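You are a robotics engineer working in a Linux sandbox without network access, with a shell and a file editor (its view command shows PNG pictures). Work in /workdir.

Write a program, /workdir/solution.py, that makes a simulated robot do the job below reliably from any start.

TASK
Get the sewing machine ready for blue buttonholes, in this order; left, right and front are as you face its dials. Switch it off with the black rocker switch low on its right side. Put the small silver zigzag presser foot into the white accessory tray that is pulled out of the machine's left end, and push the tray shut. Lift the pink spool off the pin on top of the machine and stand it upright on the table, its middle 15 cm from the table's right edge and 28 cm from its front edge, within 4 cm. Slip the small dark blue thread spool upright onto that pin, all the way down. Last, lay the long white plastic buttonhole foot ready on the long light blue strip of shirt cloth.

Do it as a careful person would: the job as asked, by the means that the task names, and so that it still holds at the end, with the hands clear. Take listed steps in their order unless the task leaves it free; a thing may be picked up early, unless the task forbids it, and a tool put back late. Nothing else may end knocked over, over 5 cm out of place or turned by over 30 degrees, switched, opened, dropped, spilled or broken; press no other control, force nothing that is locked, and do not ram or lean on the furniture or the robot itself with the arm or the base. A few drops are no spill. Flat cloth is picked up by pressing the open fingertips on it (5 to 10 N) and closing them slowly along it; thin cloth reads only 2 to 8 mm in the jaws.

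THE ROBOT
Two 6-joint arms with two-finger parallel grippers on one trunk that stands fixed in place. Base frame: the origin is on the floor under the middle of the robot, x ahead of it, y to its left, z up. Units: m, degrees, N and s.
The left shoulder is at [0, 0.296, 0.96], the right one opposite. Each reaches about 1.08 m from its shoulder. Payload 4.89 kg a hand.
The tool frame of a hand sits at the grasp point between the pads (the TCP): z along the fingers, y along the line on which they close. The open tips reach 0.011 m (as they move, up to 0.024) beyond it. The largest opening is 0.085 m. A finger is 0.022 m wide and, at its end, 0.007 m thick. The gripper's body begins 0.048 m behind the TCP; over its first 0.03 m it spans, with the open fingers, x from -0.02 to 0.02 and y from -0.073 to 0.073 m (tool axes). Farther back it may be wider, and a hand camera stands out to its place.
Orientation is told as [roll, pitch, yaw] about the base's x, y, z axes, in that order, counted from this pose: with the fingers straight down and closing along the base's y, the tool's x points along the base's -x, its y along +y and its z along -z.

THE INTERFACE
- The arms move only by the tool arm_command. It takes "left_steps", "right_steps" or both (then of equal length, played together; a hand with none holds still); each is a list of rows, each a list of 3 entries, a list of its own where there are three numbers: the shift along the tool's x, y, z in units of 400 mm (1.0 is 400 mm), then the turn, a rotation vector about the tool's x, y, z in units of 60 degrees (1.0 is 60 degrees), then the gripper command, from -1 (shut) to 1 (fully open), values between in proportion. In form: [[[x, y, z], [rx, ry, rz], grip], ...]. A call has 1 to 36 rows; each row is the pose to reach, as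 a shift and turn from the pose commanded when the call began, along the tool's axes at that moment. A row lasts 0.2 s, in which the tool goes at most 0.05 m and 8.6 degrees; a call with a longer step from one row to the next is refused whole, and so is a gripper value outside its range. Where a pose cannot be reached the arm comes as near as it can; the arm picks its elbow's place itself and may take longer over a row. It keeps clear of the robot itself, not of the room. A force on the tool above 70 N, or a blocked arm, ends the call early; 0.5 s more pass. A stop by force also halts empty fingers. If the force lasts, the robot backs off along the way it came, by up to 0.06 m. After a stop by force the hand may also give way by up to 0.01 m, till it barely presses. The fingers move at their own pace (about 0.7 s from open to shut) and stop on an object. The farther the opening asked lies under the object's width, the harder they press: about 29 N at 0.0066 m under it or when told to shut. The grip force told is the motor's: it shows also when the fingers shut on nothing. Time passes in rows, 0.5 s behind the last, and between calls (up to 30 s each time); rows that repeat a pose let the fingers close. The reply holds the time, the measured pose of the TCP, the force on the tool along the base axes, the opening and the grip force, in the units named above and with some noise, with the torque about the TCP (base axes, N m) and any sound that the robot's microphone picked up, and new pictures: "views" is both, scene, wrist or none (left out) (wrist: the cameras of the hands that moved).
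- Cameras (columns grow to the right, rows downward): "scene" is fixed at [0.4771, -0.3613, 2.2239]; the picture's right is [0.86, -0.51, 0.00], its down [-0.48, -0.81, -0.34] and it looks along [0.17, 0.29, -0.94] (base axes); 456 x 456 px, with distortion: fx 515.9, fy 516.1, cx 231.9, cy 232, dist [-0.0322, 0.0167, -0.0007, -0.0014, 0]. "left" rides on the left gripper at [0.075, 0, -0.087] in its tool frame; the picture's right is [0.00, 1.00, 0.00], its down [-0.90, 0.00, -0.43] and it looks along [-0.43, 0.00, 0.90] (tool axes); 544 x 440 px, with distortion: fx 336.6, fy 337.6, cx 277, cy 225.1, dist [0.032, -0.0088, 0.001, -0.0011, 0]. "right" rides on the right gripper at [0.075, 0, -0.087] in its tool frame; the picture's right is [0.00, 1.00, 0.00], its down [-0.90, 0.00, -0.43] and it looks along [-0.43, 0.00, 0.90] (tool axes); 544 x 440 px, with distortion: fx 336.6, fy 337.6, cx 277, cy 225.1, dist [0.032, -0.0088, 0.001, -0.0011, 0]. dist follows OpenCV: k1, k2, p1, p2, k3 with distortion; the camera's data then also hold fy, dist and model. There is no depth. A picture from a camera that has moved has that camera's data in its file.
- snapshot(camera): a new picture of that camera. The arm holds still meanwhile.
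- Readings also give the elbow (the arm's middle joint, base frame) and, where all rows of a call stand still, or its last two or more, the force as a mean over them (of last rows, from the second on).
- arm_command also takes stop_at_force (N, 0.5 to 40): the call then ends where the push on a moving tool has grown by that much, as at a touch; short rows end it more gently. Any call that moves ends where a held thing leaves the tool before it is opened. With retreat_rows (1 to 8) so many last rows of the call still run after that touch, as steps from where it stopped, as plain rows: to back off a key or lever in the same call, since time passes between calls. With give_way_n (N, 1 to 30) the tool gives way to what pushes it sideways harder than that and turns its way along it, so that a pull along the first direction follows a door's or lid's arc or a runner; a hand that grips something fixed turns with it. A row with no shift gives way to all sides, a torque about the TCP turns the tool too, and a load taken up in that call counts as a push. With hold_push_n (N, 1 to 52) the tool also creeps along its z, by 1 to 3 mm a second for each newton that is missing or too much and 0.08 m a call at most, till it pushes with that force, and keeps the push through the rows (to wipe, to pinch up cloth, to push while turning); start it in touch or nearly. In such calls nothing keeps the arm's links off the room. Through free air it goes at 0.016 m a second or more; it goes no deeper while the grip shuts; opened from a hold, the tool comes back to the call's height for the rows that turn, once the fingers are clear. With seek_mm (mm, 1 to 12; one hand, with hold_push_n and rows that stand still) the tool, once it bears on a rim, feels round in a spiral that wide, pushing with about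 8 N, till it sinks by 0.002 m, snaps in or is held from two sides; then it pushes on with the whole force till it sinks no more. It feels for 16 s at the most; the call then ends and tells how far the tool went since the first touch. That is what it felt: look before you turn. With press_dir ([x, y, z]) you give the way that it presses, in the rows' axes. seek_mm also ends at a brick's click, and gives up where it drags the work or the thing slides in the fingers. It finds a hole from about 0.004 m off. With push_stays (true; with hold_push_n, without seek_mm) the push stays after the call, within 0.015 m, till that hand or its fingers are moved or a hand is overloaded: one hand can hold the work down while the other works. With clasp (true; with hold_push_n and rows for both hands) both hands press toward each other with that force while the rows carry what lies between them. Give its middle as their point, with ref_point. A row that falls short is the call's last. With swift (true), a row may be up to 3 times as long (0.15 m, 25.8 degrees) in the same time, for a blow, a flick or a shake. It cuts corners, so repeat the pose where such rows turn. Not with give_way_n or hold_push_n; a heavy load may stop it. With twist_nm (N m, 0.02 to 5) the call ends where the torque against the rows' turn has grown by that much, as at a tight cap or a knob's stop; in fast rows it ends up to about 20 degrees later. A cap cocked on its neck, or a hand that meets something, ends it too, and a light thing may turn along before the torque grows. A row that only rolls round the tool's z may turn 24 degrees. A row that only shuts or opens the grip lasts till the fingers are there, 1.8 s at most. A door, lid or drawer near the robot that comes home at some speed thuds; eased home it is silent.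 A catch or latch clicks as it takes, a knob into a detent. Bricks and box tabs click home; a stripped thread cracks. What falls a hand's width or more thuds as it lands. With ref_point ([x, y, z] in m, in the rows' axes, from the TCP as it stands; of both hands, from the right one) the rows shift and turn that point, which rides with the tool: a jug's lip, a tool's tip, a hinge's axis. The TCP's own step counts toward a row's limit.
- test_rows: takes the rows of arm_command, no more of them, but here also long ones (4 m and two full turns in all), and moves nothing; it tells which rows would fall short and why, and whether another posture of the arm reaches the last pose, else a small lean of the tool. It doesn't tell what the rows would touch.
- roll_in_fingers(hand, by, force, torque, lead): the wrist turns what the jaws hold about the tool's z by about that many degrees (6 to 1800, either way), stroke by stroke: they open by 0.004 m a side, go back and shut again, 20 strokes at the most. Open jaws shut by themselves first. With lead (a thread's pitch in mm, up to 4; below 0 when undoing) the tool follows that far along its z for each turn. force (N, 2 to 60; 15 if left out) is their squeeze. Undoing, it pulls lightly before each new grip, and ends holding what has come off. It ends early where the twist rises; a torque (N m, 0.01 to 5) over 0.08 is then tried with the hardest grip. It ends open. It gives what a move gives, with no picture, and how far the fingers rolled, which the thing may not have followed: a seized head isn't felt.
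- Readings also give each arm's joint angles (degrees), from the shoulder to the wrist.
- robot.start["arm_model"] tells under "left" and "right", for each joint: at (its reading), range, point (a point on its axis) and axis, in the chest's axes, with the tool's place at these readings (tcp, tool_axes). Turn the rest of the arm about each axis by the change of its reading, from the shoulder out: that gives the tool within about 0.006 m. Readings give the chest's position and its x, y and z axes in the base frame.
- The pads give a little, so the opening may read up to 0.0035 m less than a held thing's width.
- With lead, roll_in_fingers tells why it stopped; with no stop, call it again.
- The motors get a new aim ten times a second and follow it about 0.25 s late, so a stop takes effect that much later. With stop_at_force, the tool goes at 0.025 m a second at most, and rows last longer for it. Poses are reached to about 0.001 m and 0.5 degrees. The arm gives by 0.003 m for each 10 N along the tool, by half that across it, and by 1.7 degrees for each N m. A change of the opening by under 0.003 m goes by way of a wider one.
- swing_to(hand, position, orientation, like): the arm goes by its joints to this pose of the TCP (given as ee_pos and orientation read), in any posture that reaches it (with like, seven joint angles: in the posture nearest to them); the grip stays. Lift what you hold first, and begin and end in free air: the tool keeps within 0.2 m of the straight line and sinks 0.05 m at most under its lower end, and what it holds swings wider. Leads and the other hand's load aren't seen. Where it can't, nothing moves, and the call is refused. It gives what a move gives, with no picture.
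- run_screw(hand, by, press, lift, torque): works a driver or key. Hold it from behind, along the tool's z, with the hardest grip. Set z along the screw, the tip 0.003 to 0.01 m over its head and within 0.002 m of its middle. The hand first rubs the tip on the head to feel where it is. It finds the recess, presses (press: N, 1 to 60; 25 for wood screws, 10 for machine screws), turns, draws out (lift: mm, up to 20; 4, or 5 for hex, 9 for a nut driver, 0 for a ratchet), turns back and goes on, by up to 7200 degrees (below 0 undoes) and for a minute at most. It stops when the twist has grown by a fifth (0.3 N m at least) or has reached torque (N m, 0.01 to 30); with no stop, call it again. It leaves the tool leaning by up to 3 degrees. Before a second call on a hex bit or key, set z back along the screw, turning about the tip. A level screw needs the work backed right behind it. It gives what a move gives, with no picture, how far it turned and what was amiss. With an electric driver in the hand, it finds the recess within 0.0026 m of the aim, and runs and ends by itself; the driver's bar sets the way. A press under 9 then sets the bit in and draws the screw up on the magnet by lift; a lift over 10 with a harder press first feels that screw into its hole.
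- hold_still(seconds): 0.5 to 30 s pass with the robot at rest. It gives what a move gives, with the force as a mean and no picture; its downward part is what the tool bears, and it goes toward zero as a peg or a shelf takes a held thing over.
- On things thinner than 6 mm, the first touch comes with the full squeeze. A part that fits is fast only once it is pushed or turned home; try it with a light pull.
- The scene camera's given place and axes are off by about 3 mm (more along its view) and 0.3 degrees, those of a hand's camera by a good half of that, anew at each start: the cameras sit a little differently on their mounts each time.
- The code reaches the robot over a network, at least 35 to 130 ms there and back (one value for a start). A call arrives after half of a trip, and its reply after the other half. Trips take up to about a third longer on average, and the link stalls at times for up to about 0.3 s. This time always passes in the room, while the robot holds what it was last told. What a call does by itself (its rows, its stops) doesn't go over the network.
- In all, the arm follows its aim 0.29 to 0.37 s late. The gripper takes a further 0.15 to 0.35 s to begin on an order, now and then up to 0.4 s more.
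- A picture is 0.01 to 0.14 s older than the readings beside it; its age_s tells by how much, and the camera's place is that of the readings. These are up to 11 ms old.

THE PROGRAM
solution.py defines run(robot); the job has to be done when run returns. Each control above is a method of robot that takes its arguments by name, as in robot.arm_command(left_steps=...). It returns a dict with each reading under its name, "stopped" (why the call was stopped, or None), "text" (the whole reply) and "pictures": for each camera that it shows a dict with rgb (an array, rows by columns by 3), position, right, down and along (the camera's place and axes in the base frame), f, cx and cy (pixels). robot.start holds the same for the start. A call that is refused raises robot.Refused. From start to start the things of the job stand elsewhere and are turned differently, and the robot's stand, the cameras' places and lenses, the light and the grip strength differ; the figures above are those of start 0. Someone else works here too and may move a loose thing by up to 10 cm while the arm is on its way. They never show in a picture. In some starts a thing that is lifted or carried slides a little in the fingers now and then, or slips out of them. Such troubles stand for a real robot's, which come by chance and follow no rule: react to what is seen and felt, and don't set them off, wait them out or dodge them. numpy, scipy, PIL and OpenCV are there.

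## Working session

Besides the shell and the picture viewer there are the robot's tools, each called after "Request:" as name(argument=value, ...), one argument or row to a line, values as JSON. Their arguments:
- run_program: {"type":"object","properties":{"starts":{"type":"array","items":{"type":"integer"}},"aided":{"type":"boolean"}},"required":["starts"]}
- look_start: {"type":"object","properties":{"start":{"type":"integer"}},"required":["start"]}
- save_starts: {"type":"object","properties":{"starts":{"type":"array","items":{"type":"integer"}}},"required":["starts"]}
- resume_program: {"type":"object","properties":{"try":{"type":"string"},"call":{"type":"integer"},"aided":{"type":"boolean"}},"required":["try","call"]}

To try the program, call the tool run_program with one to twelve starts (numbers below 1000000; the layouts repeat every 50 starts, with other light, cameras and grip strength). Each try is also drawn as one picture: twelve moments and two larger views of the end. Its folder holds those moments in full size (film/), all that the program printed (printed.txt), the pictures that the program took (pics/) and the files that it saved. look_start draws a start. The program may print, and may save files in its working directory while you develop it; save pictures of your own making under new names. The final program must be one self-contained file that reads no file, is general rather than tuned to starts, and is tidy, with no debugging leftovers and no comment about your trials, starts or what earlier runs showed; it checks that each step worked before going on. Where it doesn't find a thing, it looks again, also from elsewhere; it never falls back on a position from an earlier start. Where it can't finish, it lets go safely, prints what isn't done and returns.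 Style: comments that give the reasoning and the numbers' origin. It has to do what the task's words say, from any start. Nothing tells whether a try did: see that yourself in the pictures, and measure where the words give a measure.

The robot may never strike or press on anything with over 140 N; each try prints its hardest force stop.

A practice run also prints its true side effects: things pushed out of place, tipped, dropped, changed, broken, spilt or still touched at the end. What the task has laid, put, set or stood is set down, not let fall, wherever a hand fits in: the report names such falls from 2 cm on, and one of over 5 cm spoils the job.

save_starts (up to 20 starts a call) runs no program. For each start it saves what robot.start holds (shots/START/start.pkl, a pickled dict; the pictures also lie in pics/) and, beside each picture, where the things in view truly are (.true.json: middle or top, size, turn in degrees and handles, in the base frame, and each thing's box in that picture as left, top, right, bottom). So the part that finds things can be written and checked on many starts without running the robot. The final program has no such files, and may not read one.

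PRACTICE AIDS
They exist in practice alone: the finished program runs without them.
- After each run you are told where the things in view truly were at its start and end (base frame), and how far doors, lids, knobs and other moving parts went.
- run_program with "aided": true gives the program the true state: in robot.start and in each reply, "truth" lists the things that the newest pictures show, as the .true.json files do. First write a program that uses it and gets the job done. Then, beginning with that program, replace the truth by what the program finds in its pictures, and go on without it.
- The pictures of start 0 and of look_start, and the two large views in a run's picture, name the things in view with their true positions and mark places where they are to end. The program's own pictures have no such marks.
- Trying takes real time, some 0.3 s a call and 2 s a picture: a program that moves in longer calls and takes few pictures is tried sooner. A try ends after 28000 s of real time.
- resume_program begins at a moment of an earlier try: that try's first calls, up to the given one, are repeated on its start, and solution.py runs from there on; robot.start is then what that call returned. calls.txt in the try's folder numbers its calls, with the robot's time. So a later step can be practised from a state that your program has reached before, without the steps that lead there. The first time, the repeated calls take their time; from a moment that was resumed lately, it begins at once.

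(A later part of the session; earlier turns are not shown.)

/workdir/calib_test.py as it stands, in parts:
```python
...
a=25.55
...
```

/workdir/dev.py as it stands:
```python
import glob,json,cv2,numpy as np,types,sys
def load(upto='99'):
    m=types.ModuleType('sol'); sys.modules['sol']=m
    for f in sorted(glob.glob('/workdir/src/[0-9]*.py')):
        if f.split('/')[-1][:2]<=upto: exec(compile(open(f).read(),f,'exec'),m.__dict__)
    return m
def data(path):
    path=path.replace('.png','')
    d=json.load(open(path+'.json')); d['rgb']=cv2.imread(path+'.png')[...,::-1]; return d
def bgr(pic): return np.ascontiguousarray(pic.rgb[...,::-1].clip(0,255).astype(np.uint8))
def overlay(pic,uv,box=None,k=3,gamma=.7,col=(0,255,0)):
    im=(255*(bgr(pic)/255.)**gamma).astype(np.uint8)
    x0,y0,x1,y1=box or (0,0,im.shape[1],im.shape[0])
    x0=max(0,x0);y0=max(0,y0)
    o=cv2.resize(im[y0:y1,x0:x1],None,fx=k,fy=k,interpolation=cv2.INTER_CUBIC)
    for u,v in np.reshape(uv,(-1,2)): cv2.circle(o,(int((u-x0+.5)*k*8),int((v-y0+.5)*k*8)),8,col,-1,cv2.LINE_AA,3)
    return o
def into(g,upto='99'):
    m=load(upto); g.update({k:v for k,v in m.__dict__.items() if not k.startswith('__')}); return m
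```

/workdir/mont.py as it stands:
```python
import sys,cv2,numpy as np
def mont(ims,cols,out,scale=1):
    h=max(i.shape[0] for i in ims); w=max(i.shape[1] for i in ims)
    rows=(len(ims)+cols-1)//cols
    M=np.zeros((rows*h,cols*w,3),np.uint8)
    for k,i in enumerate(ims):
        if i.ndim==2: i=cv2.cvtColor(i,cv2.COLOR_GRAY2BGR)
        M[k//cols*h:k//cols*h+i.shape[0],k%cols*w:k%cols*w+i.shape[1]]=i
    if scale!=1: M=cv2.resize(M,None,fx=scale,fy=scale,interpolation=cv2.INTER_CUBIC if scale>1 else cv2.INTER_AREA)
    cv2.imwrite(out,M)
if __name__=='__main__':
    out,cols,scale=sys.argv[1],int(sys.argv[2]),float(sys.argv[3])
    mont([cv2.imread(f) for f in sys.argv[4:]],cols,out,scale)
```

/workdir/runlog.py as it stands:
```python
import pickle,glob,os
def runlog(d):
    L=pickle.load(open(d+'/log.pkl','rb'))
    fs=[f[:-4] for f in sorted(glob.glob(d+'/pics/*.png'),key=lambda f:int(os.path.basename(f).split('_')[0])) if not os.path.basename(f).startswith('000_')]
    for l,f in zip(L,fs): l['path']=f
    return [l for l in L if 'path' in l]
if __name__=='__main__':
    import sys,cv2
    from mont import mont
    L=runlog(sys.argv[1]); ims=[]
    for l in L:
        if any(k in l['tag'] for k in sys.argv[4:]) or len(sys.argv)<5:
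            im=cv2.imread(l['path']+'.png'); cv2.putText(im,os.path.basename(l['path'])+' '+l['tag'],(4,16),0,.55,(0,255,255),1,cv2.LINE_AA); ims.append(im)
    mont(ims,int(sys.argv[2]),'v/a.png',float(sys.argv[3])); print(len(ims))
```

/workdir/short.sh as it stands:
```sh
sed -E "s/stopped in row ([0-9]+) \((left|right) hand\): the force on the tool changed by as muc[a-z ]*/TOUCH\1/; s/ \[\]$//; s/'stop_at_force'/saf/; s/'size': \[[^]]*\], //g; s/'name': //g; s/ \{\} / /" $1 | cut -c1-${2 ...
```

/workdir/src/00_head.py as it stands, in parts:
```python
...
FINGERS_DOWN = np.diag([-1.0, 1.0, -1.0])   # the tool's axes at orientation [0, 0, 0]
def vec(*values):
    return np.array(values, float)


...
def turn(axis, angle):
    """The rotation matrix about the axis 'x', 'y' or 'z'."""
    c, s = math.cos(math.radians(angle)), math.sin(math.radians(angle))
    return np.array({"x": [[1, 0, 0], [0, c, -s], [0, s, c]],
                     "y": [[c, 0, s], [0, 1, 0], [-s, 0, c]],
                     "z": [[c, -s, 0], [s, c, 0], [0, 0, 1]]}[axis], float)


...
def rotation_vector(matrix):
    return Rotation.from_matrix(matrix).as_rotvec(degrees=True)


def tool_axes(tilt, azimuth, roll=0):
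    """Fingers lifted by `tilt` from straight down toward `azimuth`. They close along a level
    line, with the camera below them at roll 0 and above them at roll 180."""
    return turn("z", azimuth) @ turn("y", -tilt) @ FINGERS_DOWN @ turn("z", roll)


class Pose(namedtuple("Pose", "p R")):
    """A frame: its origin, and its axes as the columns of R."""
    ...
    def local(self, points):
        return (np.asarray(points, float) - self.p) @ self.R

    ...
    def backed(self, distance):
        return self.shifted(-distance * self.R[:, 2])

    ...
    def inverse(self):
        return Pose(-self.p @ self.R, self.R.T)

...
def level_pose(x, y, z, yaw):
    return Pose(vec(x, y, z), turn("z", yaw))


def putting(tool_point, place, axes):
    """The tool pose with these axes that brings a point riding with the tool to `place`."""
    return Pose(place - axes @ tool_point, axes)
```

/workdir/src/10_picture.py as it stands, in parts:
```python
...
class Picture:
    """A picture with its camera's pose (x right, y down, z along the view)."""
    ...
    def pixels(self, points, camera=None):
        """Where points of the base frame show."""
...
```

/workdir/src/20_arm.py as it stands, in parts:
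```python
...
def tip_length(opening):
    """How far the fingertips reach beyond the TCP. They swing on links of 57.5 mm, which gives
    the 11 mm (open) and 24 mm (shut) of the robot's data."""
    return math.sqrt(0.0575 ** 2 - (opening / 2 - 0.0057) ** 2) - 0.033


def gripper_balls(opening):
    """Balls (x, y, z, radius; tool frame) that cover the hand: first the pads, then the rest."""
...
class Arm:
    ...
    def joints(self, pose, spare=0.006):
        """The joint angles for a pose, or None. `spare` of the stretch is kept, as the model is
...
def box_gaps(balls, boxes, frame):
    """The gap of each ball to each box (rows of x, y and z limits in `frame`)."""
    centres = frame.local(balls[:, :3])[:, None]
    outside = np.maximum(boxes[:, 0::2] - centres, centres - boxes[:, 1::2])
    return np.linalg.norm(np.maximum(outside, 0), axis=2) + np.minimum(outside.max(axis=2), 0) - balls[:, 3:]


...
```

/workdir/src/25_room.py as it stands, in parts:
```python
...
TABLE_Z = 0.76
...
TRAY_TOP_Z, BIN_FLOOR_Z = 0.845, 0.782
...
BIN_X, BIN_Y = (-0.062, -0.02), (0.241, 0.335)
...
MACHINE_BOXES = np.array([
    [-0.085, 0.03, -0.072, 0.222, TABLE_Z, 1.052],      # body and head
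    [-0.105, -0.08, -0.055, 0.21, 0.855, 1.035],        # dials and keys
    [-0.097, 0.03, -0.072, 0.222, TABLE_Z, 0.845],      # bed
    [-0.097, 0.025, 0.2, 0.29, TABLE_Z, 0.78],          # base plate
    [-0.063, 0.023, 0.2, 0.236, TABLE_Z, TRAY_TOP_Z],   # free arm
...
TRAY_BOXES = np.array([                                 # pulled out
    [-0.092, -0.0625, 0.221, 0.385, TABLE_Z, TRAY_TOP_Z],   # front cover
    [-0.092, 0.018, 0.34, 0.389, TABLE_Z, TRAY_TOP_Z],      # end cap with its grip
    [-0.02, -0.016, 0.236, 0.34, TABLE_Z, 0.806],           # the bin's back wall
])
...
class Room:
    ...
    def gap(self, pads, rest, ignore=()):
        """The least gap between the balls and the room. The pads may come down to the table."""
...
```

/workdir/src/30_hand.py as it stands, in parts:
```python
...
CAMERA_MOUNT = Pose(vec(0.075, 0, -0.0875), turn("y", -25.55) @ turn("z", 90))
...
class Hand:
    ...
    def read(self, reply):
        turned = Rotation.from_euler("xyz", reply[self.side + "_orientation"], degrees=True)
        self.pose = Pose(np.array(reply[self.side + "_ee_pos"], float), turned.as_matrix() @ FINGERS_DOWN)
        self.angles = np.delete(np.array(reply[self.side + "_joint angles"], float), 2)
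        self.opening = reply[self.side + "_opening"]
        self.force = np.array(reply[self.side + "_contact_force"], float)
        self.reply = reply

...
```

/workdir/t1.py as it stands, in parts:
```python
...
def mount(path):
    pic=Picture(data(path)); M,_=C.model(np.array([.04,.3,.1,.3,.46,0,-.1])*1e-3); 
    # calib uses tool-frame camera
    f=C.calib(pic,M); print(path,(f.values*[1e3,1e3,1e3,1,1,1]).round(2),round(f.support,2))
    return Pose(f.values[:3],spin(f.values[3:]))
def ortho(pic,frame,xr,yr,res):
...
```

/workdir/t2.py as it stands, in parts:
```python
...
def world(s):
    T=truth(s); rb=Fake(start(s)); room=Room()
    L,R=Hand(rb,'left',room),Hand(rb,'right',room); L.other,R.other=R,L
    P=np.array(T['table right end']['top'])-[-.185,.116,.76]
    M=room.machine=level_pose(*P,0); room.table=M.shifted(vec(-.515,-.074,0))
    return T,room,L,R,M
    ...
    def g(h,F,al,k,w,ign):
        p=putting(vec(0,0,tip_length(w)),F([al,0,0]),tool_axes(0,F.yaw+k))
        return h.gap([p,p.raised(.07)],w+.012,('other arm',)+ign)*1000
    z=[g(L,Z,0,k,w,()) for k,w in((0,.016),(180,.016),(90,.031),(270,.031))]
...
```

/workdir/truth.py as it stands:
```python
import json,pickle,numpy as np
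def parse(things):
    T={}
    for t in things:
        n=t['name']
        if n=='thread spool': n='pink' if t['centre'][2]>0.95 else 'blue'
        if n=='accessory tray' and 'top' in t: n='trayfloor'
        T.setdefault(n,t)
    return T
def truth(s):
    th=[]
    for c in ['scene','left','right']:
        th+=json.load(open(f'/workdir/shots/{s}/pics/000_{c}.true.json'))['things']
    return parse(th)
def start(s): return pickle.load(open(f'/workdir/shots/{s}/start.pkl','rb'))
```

```bash
cd /workdir && bash short.sh runs/009_start42/printed.txt 170 | grep -v snapshot | awk 'NR<10 || /^[-{]/ || /left (1|5) /'
```

```text
{'zigzag presser foot', 'centre': [0.74, 0.124, 0.763], 'yaw': 130.0, 'tilt': 0, 'foot_top_z': [0.76, 0.766]}
  1 4.5 left 15 [0.7093, 0.125, 0.877] [-0.2, -20.1, -0.1] F [-0.2, -0.5, -0.2] w 0.0852 0.1 
  3 6.6 left 1 [0.7093, 0.125, 0.877] [-0.2, -20.1, -0.1] F [0.0, 0.1, -0.6] w 0.0002 19.4 
  4 8.2 left 5 [0.7373, 0.1234, 0.8011] [0.3, -20.0, 0.1] F [0.7, 0.3, 0.0] w 0.0002 18.3 
  5 11.4 left 18 {saf: 3} [0.7391, 0.1238, 0.7917] [0.3, -20.1, 0.1] F [-0.8, -0.4, 0.1] w 0.0002 18.7 TOUCH13[]
  6 15.2 left 16 [0.6638, 0.1833, 0.7903] [-0.2, -19.9, 0.3] F [0.9, -0.4, 1.8] w 0.0002 18.8 
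  7 16.3 left 2 [0.6638, 0.1833, 0.8198] [-0.2, -19.9, 0.3] F [0.6, -0.9, 0.9] w 0.0002 18.7 
  8 17.7 left 1 [0.6637, 0.1833, 0.82] [-0.2, -19.9, 0.3] F [-0.3, -0.6, 0.1] w 0.0299 0.0 
{'zigzag presser foot', 'centre': [0.672, 0.185, 0.763], 'yaw': 131.0, 'tilt': 0, 'foot_top_z': [0.76, 0.766]}
----- 5 {'zigzag presser foot', 'centre': [0.672, 0.185, 0.763], 'yaw': 131.0, 'tilt': 0, 'foot_top_z': [0.76, 0.766]}
  13 23.2 left 1 [0.6729, 0.1849, 0.8533] [0.3, -5.3, 40.7] F [0.0, 0.0, -0.7] w 0.0299 0.0 
  16 28.4 left 1 [0.6726, 0.1857, 0.786] [-0.3, -4.9, 40.8] F [-0.4, 0.2, 3.9] w 0.0089 24.4 
  18 31.4 left 5 [0.6741, 0.1868, 0.8021] [-0.2, -4.9, 40.8] F [-0.3, 0.3, 0.2] w 0.0082 23.7 
{'zigzag presser foot', 'centre': [0.673, 0.186, 0.779], 'yaw': 131.0, 'tilt': 0, 'foot_top_z': [0.776, 0.782]}
  21 36.0 left 1 [0.6715, 0.1856, 0.7861] [-0.2, -4.9, 40.8] F [0.7, 0.4, -0.6] w 0.0296 0.2 
----- 10 {'zigzag presser foot', 'centre': [0.67, 0.185, 0.763], 'yaw': 131.0, 'tilt': 0, 'foot_top_z': [0.76, 0.766]}
  26 42.2 left 1 [0.6687, 0.1846, 0.7867] [0.0, -10.0, 40.7] F [-0.8, -0.1, 3.7] w 0.0088 23.5 
  28 44.9 left 5 [0.6701, 0.185, 0.8029] [0.0, -10.0, 40.7] F [-0.2, 0.1, 0.2] w 0.0085 23.8 
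{'zigzag presser foot', 'centre': [0.671, 0.186, 0.779], 'yaw': 130.0, 'tilt': 2, 'foot_top_z': [0.776, 0.783]}
  31 49.8 left 1 [0.6678, 0.1847, 0.7867] [0.0, -10.0, 40.7] F [-0.2, -0.1, 0.8] w 0.0294 0.0 
----- 15 {'zigzag presser foot', 'centre': [0.669, 0.185, 0.763], 'yaw': 130.0, 'tilt': 0, 'foot_top_z': [0.76, 0.766]}
  36 55.8 left 1 [0.6673, 0.1817, 0.7875] [0.0, -15.1, 40.1] F [0.0, -0.2, 3.9] w 0.0087 23.9 
  38 58.5 left 5 [0.6688, 0.1818, 0.8012] [-0.3, -15.1, 40.2] F [-1.3, -1.1, 0.4] w 0.0087 23.3 
{'zigzag presser foot', 'centre': [0.672, 0.184, 0.777], 'yaw': 131.0, 'tilt': 0, 'foot_top_z': [0.774, 0.78]}
  41 63.1 left 1 [0.6657, 0.1813, 0.7874] [0.3, -15.0, 40.0] F [-0.1, -0.2, -1.4] w 0.0296 0.0 
----- 10 {'zigzag presser foot', 'centre': [0.669, 0.184, 0.763], 'yaw': 131.0, 'tilt': 0, 'foot_top_z': [0.76, 0.766]}
  46 69.5 left 1 [0.6674, 0.1821, 0.7865] [-0.1, -9.9, 41.1] F [0.0, -0.3, 4.0] w 0.0089 24.1 
  48 72.2 left 5 [0.6675, 0.182, 0.8007] [0.0, -9.9, 41.1] F [-0.2, 0.5, -1.0] w 0.0085 23.7 
{'zigzag presser foot', 'centre': [0.669, 0.184, 0.777], 'yaw': 131.0, 'tilt': 1, 'foot_top_z': [0.774, 0.78]}
  51 76.7 left 1 [0.6671, 0.1818, 0.7865] [0.0, -9.9, 41.1] F [0.5, 1.5, 0.3] w 0.0295 0.1 
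----- 15 {'white buttonhole foot', 'centre': [0.611, 0.082, 0.764], 'yaw': 76.0, 'tilt': 0, 'foot_top_z': [0.76, 0.769]}
  56 84.0 left 1 [0.619, 0.0812, 0.8556] [0.1, -15.2, -14.3] F [0.6, -0.5, -0.3] w 0.0352 0.0 
  59 89.6 left 1 [0.6185, 0.0811, 0.7863] [0.3, -14.7, -14.3] F [-1.0, -0.8, 2.7] w 0.0209 24.0 
  61 92.2 left 5 [0.6195, 0.0817, 0.8008] [0.3, -14.7, -14.3] F [0.6, 0.0, -0.4] w 0.0209 23.7 
{'white buttonhole foot', 'centre': [0.612, 0.082, 0.779], 'yaw': 76.0, 'tilt': 0, 'foot_top_z': [0.775, 0.784]}
  64 96.6 left 1 [0.6175, 0.0799, 0.7862] [0.3, -14.8, -14.3] F [0.1, 0.1, -0.3] w 0.0347 0.1 
----- 10 {'white buttonhole foot', 'centre': [0.61, 0.08, 0.764], 'yaw': 76.0, 'tilt': 0, 'foot_top_z': [0.76, 0.769]}
  69 102.8 left 1 [0.6204, 0.0786, 0.7855] [-0.1, -10.1, -14.2] F [-0.1, -0.1, 2.5] w 0.0208 23.7 
  71 105.4 left 5 [0.6199, 0.079, 0.8008] [-0.1, -10.1, -14.2] F [-0.2, -0.2, 0.9] w 0.0208 24.3 
{'white buttonhole foot', 'centre': [0.61, 0.08, 0.78], 'yaw': 76.0, 'tilt': 0, 'foot_top_z': [0.775, 0.784]}
  74 109.8 left 1 [0.6204, 0.0787, 0.7858] [-0.1, -10.1, -14.2] F [-0.1, 0.6, 0.1] w 0.0347 0.0 
----- 15 {'white buttonhole foot', 'centre': [0.61, 0.079, 0.764], 'yaw': 76.0, 'tilt': 0, 'foot_top_z': [0.76, 0.769]}
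  79 116.0 left 1 [0.6172, 0.0792, 0.7863] [0.0, -14.8, -13.8] F [-0.7, 0.0, 2.4] w 0.0208 23.7 
  81 118.7 left 5 [0.6187, 0.0778, 0.8001] [0.0, -15.0, -13.9] F [0.2, -0.4, -0.4] w 0.0208 23.5 
{'white buttonhole foot', 'centre': [0.611, 0.078, 0.779], 'yaw': 76.0, 'tilt': 0, 'foot_top_z': [0.774, 0.783]}
  84 123.1 left 1 [0.6165, 0.0803, 0.7862] [0.0, -15.0, -13.8] F [-0.4, -1.0, -0.2] w 0.0347 0.0 
----- -10 {'white buttonhole foot', 'centre': [0.609, 0.08, 0.764], 'yaw': 76.0, 'tilt': 0, 'foot_top_z': [0.76, 0.769]}
  89 130.3 left 1 [0.6218, 0.0787, 0.7857] [0.1, 10.2, -14.1] F [-0.1, -0.1, 2.4] w 0.0205 24.0 
  91 132.9 left 5 [0.6207, 0.0795, 0.8022] [-0.1, 9.8, -14.1] F [-0.8, 0.2, -0.2] w 0.0205 24.0 
{'white buttonhole foot', 'centre': [0.608, 0.081, 0.781], 'yaw': 76.0, 'tilt': 0, 'foot_top_z': [0.776, 0.786]}
  94 137.5 left 1 [0.6224, 0.0783, 0.7858] [0.1, 10.3, -14.1] F [-0.4, -0.5, -0.4] w 0.0349 0.2 
```

```bash
cd /workdir && cat > t3.py <<'E'
from t2 import *
T,room,L,R,M=world(6)
for pos,o,w in(([0.7341,0.2645,0.8221],[-7.3,.1,0],.0184),([0.7339,0.2671,0.8209],[-7.6,.1,0],.0089)):
    p=Pose(vec(*pos),Rotation.from_euler('xyz',o,degrees=True).as_matrix()@FINGERS_DOWN)
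    pads,rest=gripper_balls(w); b=np.vstack([pads,rest]); b=np.c_[p(b[:,:3]),b[:,3]]
    g=box_gaps(b,np.vstack([TRAY_BOXES,MACHINE_BOXES[:5]]),M)
    print((g.min(0)*1000).round(1),g.argmin(0))
E
python3 t3.py; python3 runlog.py runs/006_start6 2 1.5 tray; ls runs/005_start6/pics | grep png | tr '\n' ' '
```

```text
[ 7.1  5.2  4.9  4.1 38.7 31.8 19.  18.3] [29 28  0 16 16 20  6 20]
[ 6.9  7.2  5.1  7.1 40.3 38.8 17.3 25. ] [29 28  0 16 16 20  6 20]
4
000_left.png 000_right.png 000_scene.png 002_left.png 004_left.png 007_left.png 009_left.png 011_left.png 014_left.png 018_left.png 020_left.png 024_right.png 026_right.png 028_right.png 030_right.png 033_right.png 035_right.png 037_right.png 
```

View /workdir/v/a.png

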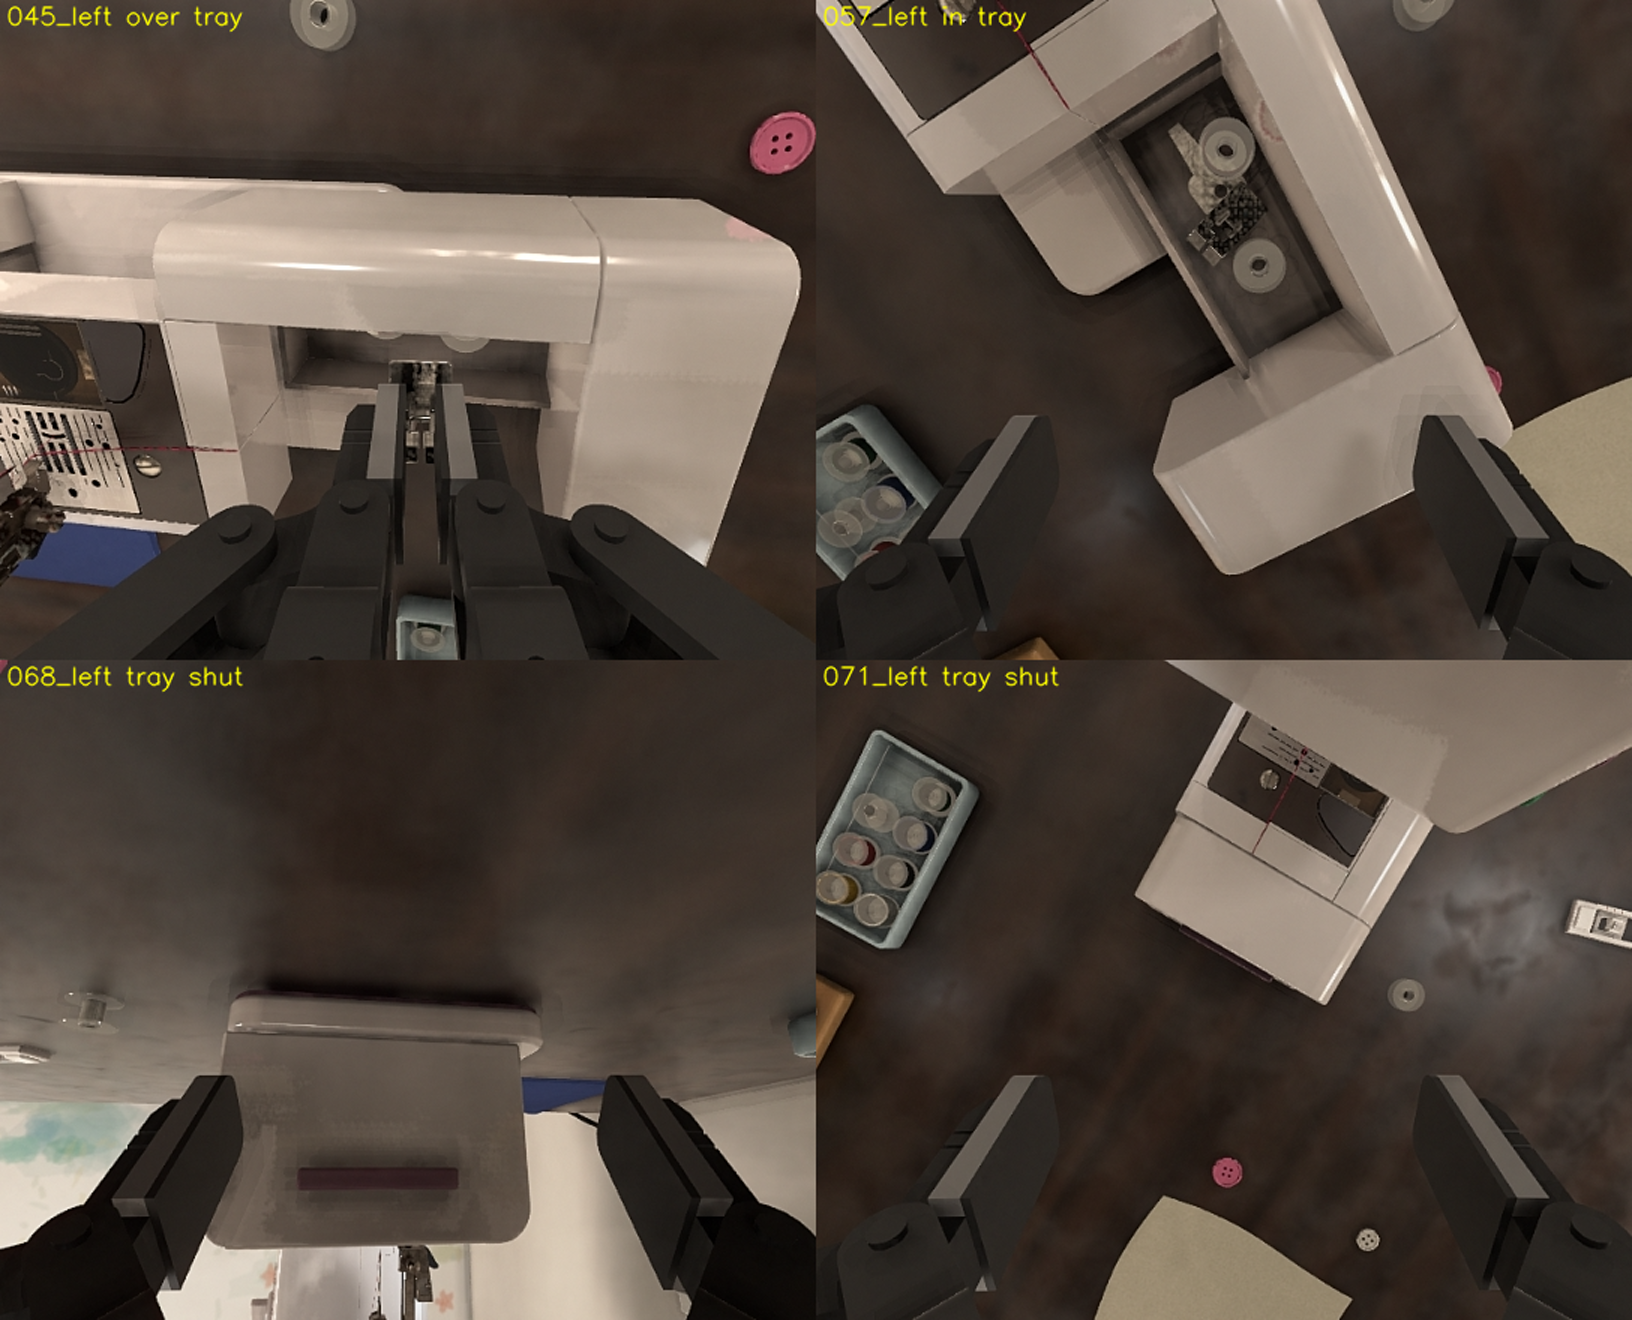

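```bash
cd /workdir && cat > t4.py <<'E'
from dev import *; into(globals(),'30')
from mont import mont
import glob
M=level_pose(.77,-.026,0,0)
def boxes(pic,B,col=(0,255,0)):
    im=bgr(pic)
    for b in B:
        c=np.array(list(itertools.product(b[0:2],b[2:4],b[4:6])))
        for i,j in itertools.combinations(range(8),2):
            if bin(i^j).count('1')==1:
                P=M(np.linspace(c[i],c[j],30)); ok=pic.camera.local(P)[:,2]>.03; uv=pic.pixels(P[ok])
                if len(uv)>1: cv2.polylines(im,[(uv*8).astype(np.int32)],False,col,1,cv2.LINE_AA,3)
    return im
if __name__=='__main__':
  ims=[]
  for f in sorted(glob.glob('runs/005_start6/pics/0*_left.png'))[1:]+['runs/006_start6/pics/068_left.png']:
    pic=Picture(data(f)); im=boxes(pic,[[-.085,.03,.1,.222,.92,1.052]]); cv2.putText(im,f[-12:],(4,16),0,.55,(0,255,255)); ims.append(im)
  mont(ims,3,'v/a.png',1.1)
E
python3 t4.py
```

```text
(no output)
```

View /workdir/v/a.png

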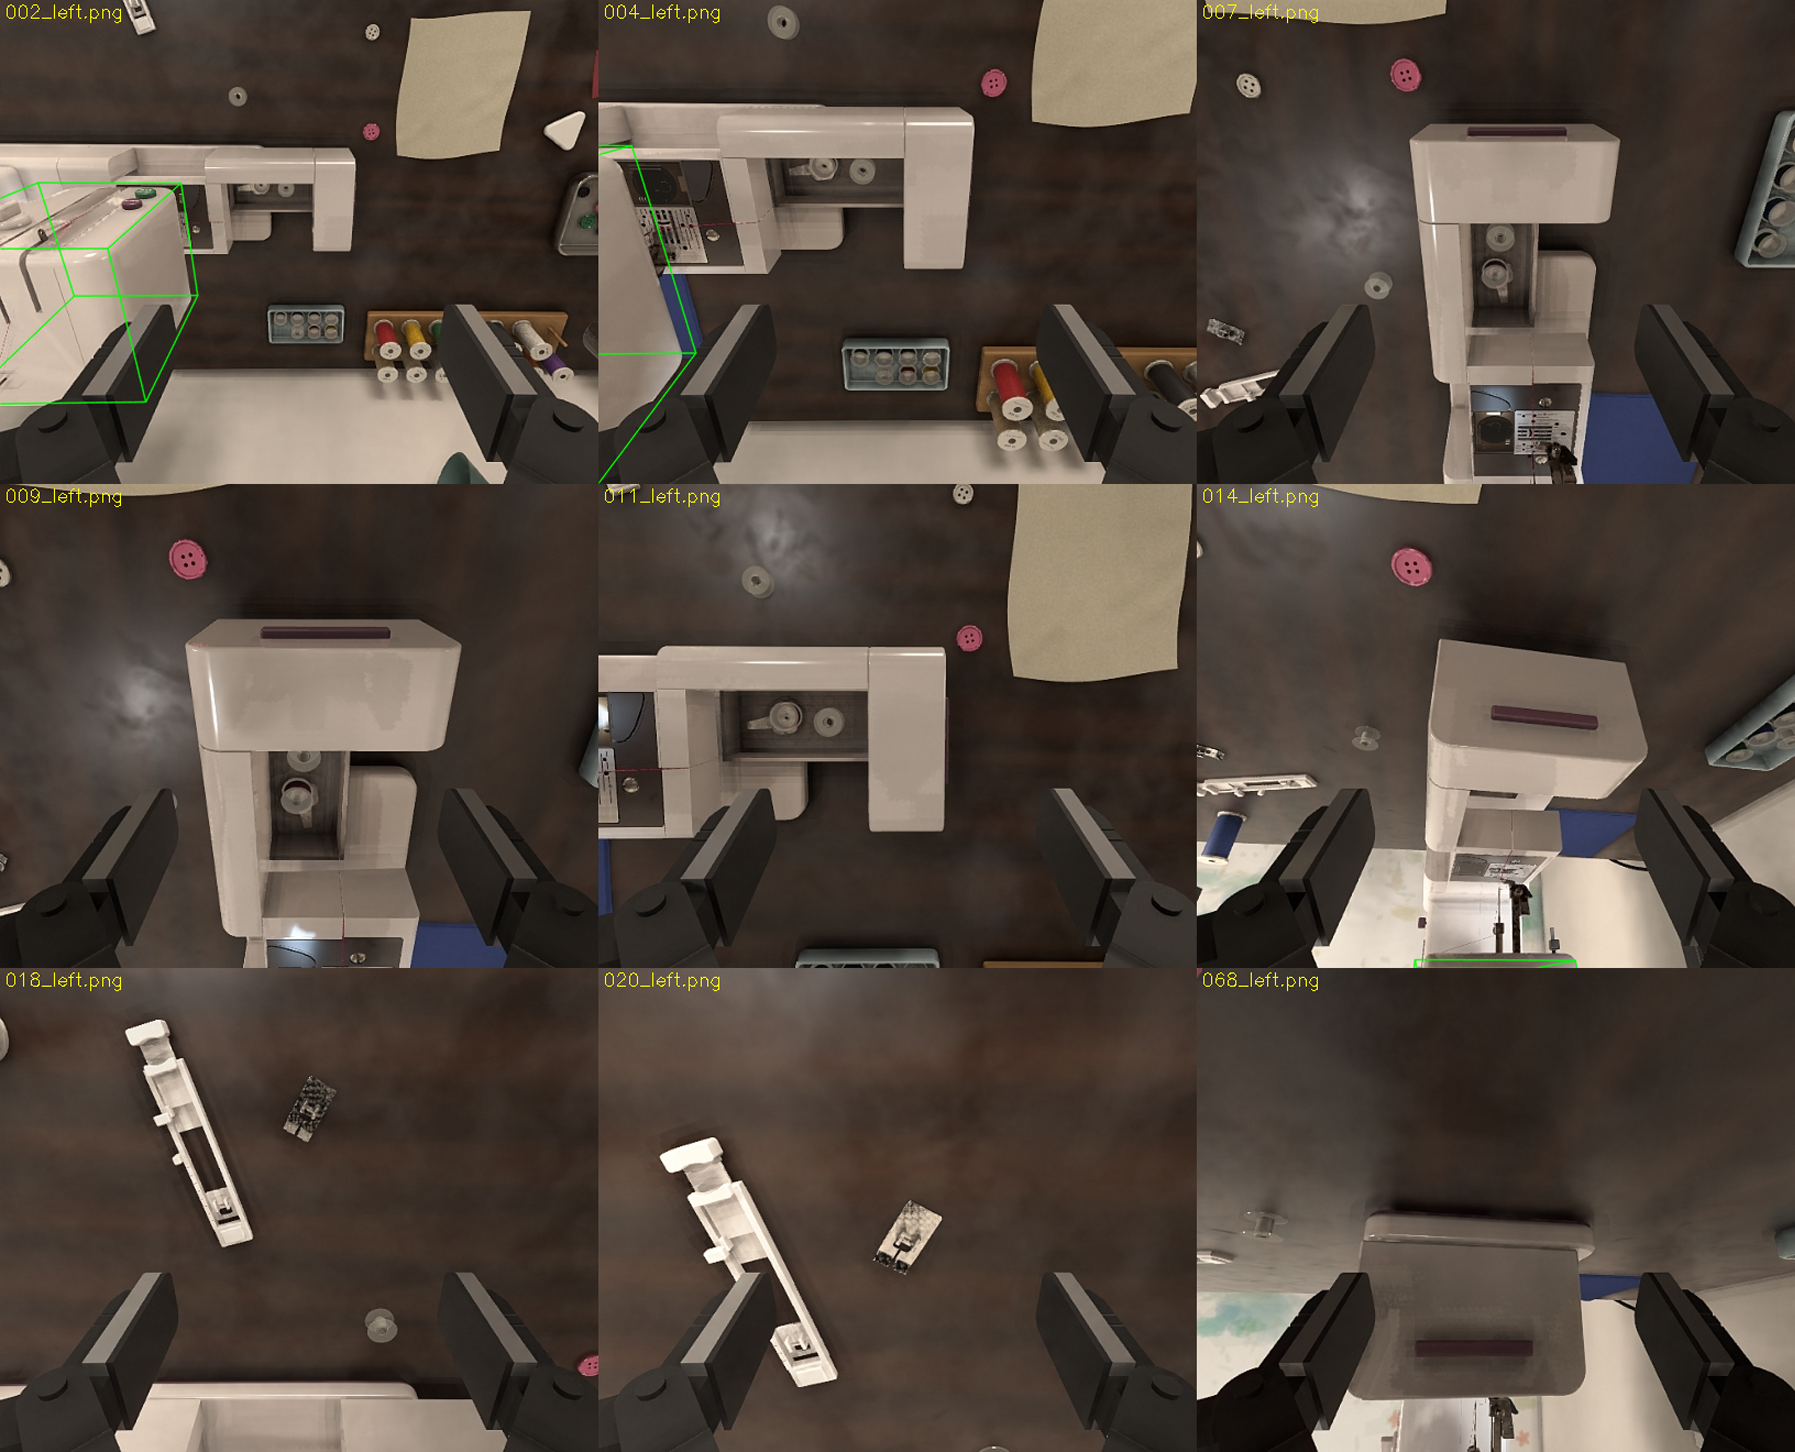

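```bash
cd /workdir && python3 - <<'E'
import re
s=open('src/25_room.py').read()
s=s.replace("""    [-0.085, 0.03, -0.072, 0.222, TABLE_Z, 1.052],      # body and head
    [-0.105, -0.08, -0.055, 0.21, 0.855, 1.035],        # dials and keys
    [-0.097, 0.03, -0.072, 0.222, TABLE_Z, 0.845],      # bed
""","""    [-0.085, 0.03, -0.072, 0.222, 0.915, 1.052],        # head
    [-0.085, 0.03, -0.072, 0.205, TABLE_Z, 0.915],      # pillar, needle and presser bar
    [-0.105, -0.08, -0.055, 0.16, 0.855, 1.035],        # dials
    [-0.089, -0.08, 0.16, 0.215, 0.93, 0.99],           # keys
    [-0.097, 0.03, -0.072, 0.222, TABLE_Z, 0.845],      # bed
""")
s=s.replace("[-0.092, 0.018, 0.34, 0.389, TABLE_Z, TRAY_TOP_Z], ","[-0.092, 0.018, 0.335, 0.389, TABLE_Z, TRAY_TOP_Z],")
open('src/25_room.py','w').write(s)
E
cat > t3.py <<'E'
from t2 import *
for s in (6,13,18,26,0,21,38,20):
    T,room,L,R,M=world(s); res=[]
    tip=vec(0,0,tip_length(.016))
    for az in (0,180,-90,90,-30,30,-60,60,-120,120,150,-150):
      best=None
      for lean,ly,x,y in itertools.product((0,3,6,9,12,15),(0,4),(-.042,-.039,-.036,-.033,-.03),(.288,.296,.304,.312)):
        ext=.0155*abs(math.cos(math.radians(az)))+.008*abs(math.sin(math.radians(az)))
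        m=BIN_X[1]-x-ext
        if m<.002: continue
        ax=turn('x',-ly)@turn('y',-lean)@tool_axes(0,az)
        for z in np.arange(.795,.825,.003):
            if best and z>best[0]+1e-6: break
            p=putting(tip,M([x,y,z]),ax)
            j=L.arm.joints(p)
            if j is None: break
            g=L.gap([p,p.backed(.02),p.backed(.06)],.022,('other arm',))
            if g>.002:
                if best is None or z<best[0]-1e-6 or min(g,m)>best[1]: best=(z,min(g,m),lean,ly,x,y,g,m)
                break
      if best: res.append((az,np.round(best,4).tolist()))
    print(s,M.p[:2].round(2))
    for r in sorted(res,key=lambda r:(r[1][0],-r[1][1]))[:5]: print('   ',r)
E
time python3 t3.py
```

```text
6 [ 0.77 -0.03]
    (0, [0.804, 0.0035, 0.0, 0.0, -0.039, 0.304, 0.0037, 0.0035])
    (-90, [0.81, 0.005, 3.0, 0.0, -0.033, 0.296, 0.005, 0.005])
    (-60, [0.81, 0.003, 0.0, 0.0, -0.039, 0.288, 0.003, 0.0043])
    (-120, [0.81, 0.003, 0.0, 0.0, -0.039, 0.288, 0.003, 0.0043])
    (-30, [0.81, 0.0029, 0.0, 4.0, -0.042, 0.304, 0.0029, 0.0046])
13 [0.92 0.02]
    (0, [0.804, 0.0035, 0.0, 0.0, -0.039, 0.304, 0.0037, 0.0035])
    (-90, [0.81, 0.005, 3.0, 0.0, -0.033, 0.304, 0.005, 0.005])
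    (-60, [0.81, 0.003, 0.0, 0.0, -0.039, 0.296, 0.003, 0.0043])
    (-120, [0.81, 0.003, 0.0, 4.0, -0.039, 0.288, 0.003, 0.0043])
    (-30, [0.81, 0.0029, 0.0, 0.0, -0.042, 0.296, 0.0029, 0.0046])
18 [ 0.97 -0.03]
    (0, [0.804, 0.0035, 0.0, 0.0, -0.039, 0.304, 0.0037, 0.0035])
    (-90, [0.81, 0.005, 3.0, 0.0, -0.033, 0.296, 0.005, 0.005])
    (-60, [0.81, 0.003, 0.0, 0.0, -0.039, 0.296, 0.003, 0.0043])
    (-120, [0.81, 0.003, 0.0, 0.0, -0.039, 0.296, 0.003, 0.0043])
    (-30, [0.81, 0.0029, 0.0, 4.0, -0.042, 0.288, 0.0029, 0.0046])
26 [ 0.97 -0.13]
    (0, [0.804, 0.0022, 3.0, 0.0, -0.039, 0.304, 0.0022, 0.0035])
    (180, [0.804, 0.0022, 3.0, 0.0, -0.039, 0.304, 0.0022, 0.0035])
    (-90, [0.81, 0.005, 3.0, 0.0, -0.033, 0.304, 0.005, 0.005])
    (-60, [0.81, 0.003, 0.0, 4.0, -0.039, 0.296, 0.003, 0.0043])
    (-120, [0.81, 0.003, 0.0, 4.0, -0.039, 0.296, 0.003, 0.0043])
0 [ 1.02 -0.18]
    (0, [0.813, 0.0026, 12.0, 0.0, -0.039, 0.312, 0.0026, 0.0035])
    (180, [0.813, 0.0026, 12.0, 0.0, -0.039, 0.312, 0.0026, 0.0035])
    (-90, [0.816, 0.0036, 12.0, 4.0, -0.033, 0.312, 0.0036, 0.005])
21 [1.02 0.02]
    (0, [0.81, 0.0035, 6.0, 0.0, -0.039, 0.304, 0.0035, 0.0035])
    (-90, [0.81, 0.0034, 6.0, 0.0, -0.033, 0.288, 0.0034, 0.005])
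38 [0.77 0.17]
    (0, [0.804, 0.0035, 0.0, 0.0, -0.039, 0.304, 0.0037, 0.0035])
    (180, [0.804, 0.0035, 0.0, 0.0, -0.039, 0.304, 0.0037, 0.0035])
    (-90, [0.81, 0.005, 3.0, 0.0, -0.033, 0.312, 0.005, 0.005])
    (-60, [0.81, 0.003, 0.0, 0.0, -0.039, 0.296, 0.003, 0.0043])
    (-120, [0.81, 0.003, 0.0, 0.0, -0.039, 0.296, 0.003, 0.0043])
20 [ 0.77 -0.23]
    (0, [0.804, 0.0035, 0.0, 0.0, -0.039, 0.304, 0.0037, 0.0035])
    (180, [0.804, 0.0035, 0.0, 0.0, -0.039, 0.304, 0.0037, 0.0035])
    (-90, [0.81, 0.005, 3.0, 0.0, -0.033, 0.296, 0.005, 0.005])
    (-60, [0.81, 0.003, 0.0, 0.0, -0.039, 0.288, 0.003, 0.0043])
    (-120, [0.81, 0.003, 0.0, 4.0, -0.039, 0.296, 0.003, 0.0043])
real	4m25.598s
user	4m21.936s
sys	0m0.296s
```

```bash
cd /workdir && cat > t5.py <<'E'
from t1 import *
from runlog import runlog
for run in ('006_start6','009_start42'):
  L=runlog('runs/'+run)
  for side in('left','right'):
    X=[]
    for l in L:
        if l['camera']!=side: continue
        r=l['last']; tool=Pose(np.array(r[side+'_ee_pos']),Rotation.from_euler('xyz',r[side+'_orientation'],degrees=True).as_matrix()@FINGERS_DOWN)
        e=(tool@CAMERA_MOUNT).inverse()@Picture(data(l['path'])).camera
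        X.append([*e.p*1000,*rotation_vector(e.R)])
    if X: print(run,side,len(X),np.mean(X,0).round(2),np.std(X,0).round(2))
d='runs/006_start6/pics/'
me={'left':mount(d+'002_left'),'right':mount(d+'005_right')}
M=level_pose(.77,-.026,0,0)
front=Pose(M([-.083,0,0]),np.array([[0,-1,0],[0,0,1],[-1,0,0]],float).T)
ims=[ortho(Picture(data(d+f),me[f[4:]]),front,(-.24,.09),(.84,1.06),.0004) for f in('002_left','005_right','009_right')]
ims.append(ortho(Picture(data(d+'009_right'),me['right']),Pose(M([0,0,.772]),turn('z',-90)),(-.24,.09),(-.2,.02),.0004))
mont(ims,2,'v/a.png')
E
python3 t5.py
```

```text
006_start6 left 12 [ 0.29 -0.04  0.18  0.02 -0.03  0.05] [0.21 0.18 0.21 0.03 0.04 0.04]
006_start6 right 22 [ 0.08 -0.26 -0.33  0.06  0.03  0.02] [0.21 0.33 0.26 0.05 0.05 0.04]
009_start42 left 18 [-0.26 -0.33 -0.02  0.07  0.01 -0.04] [0.17 0.23 0.17 0.03 0.04 0.03]
runs/006_start6/pics/002_left [-1.26 -0.25  1.69 -0.07  0.1  -0.01] 0.97
runs/006_start6/pics/005_right [-1.07  1.78  1.9  -0.19  0.22  0.01] 0.97
```

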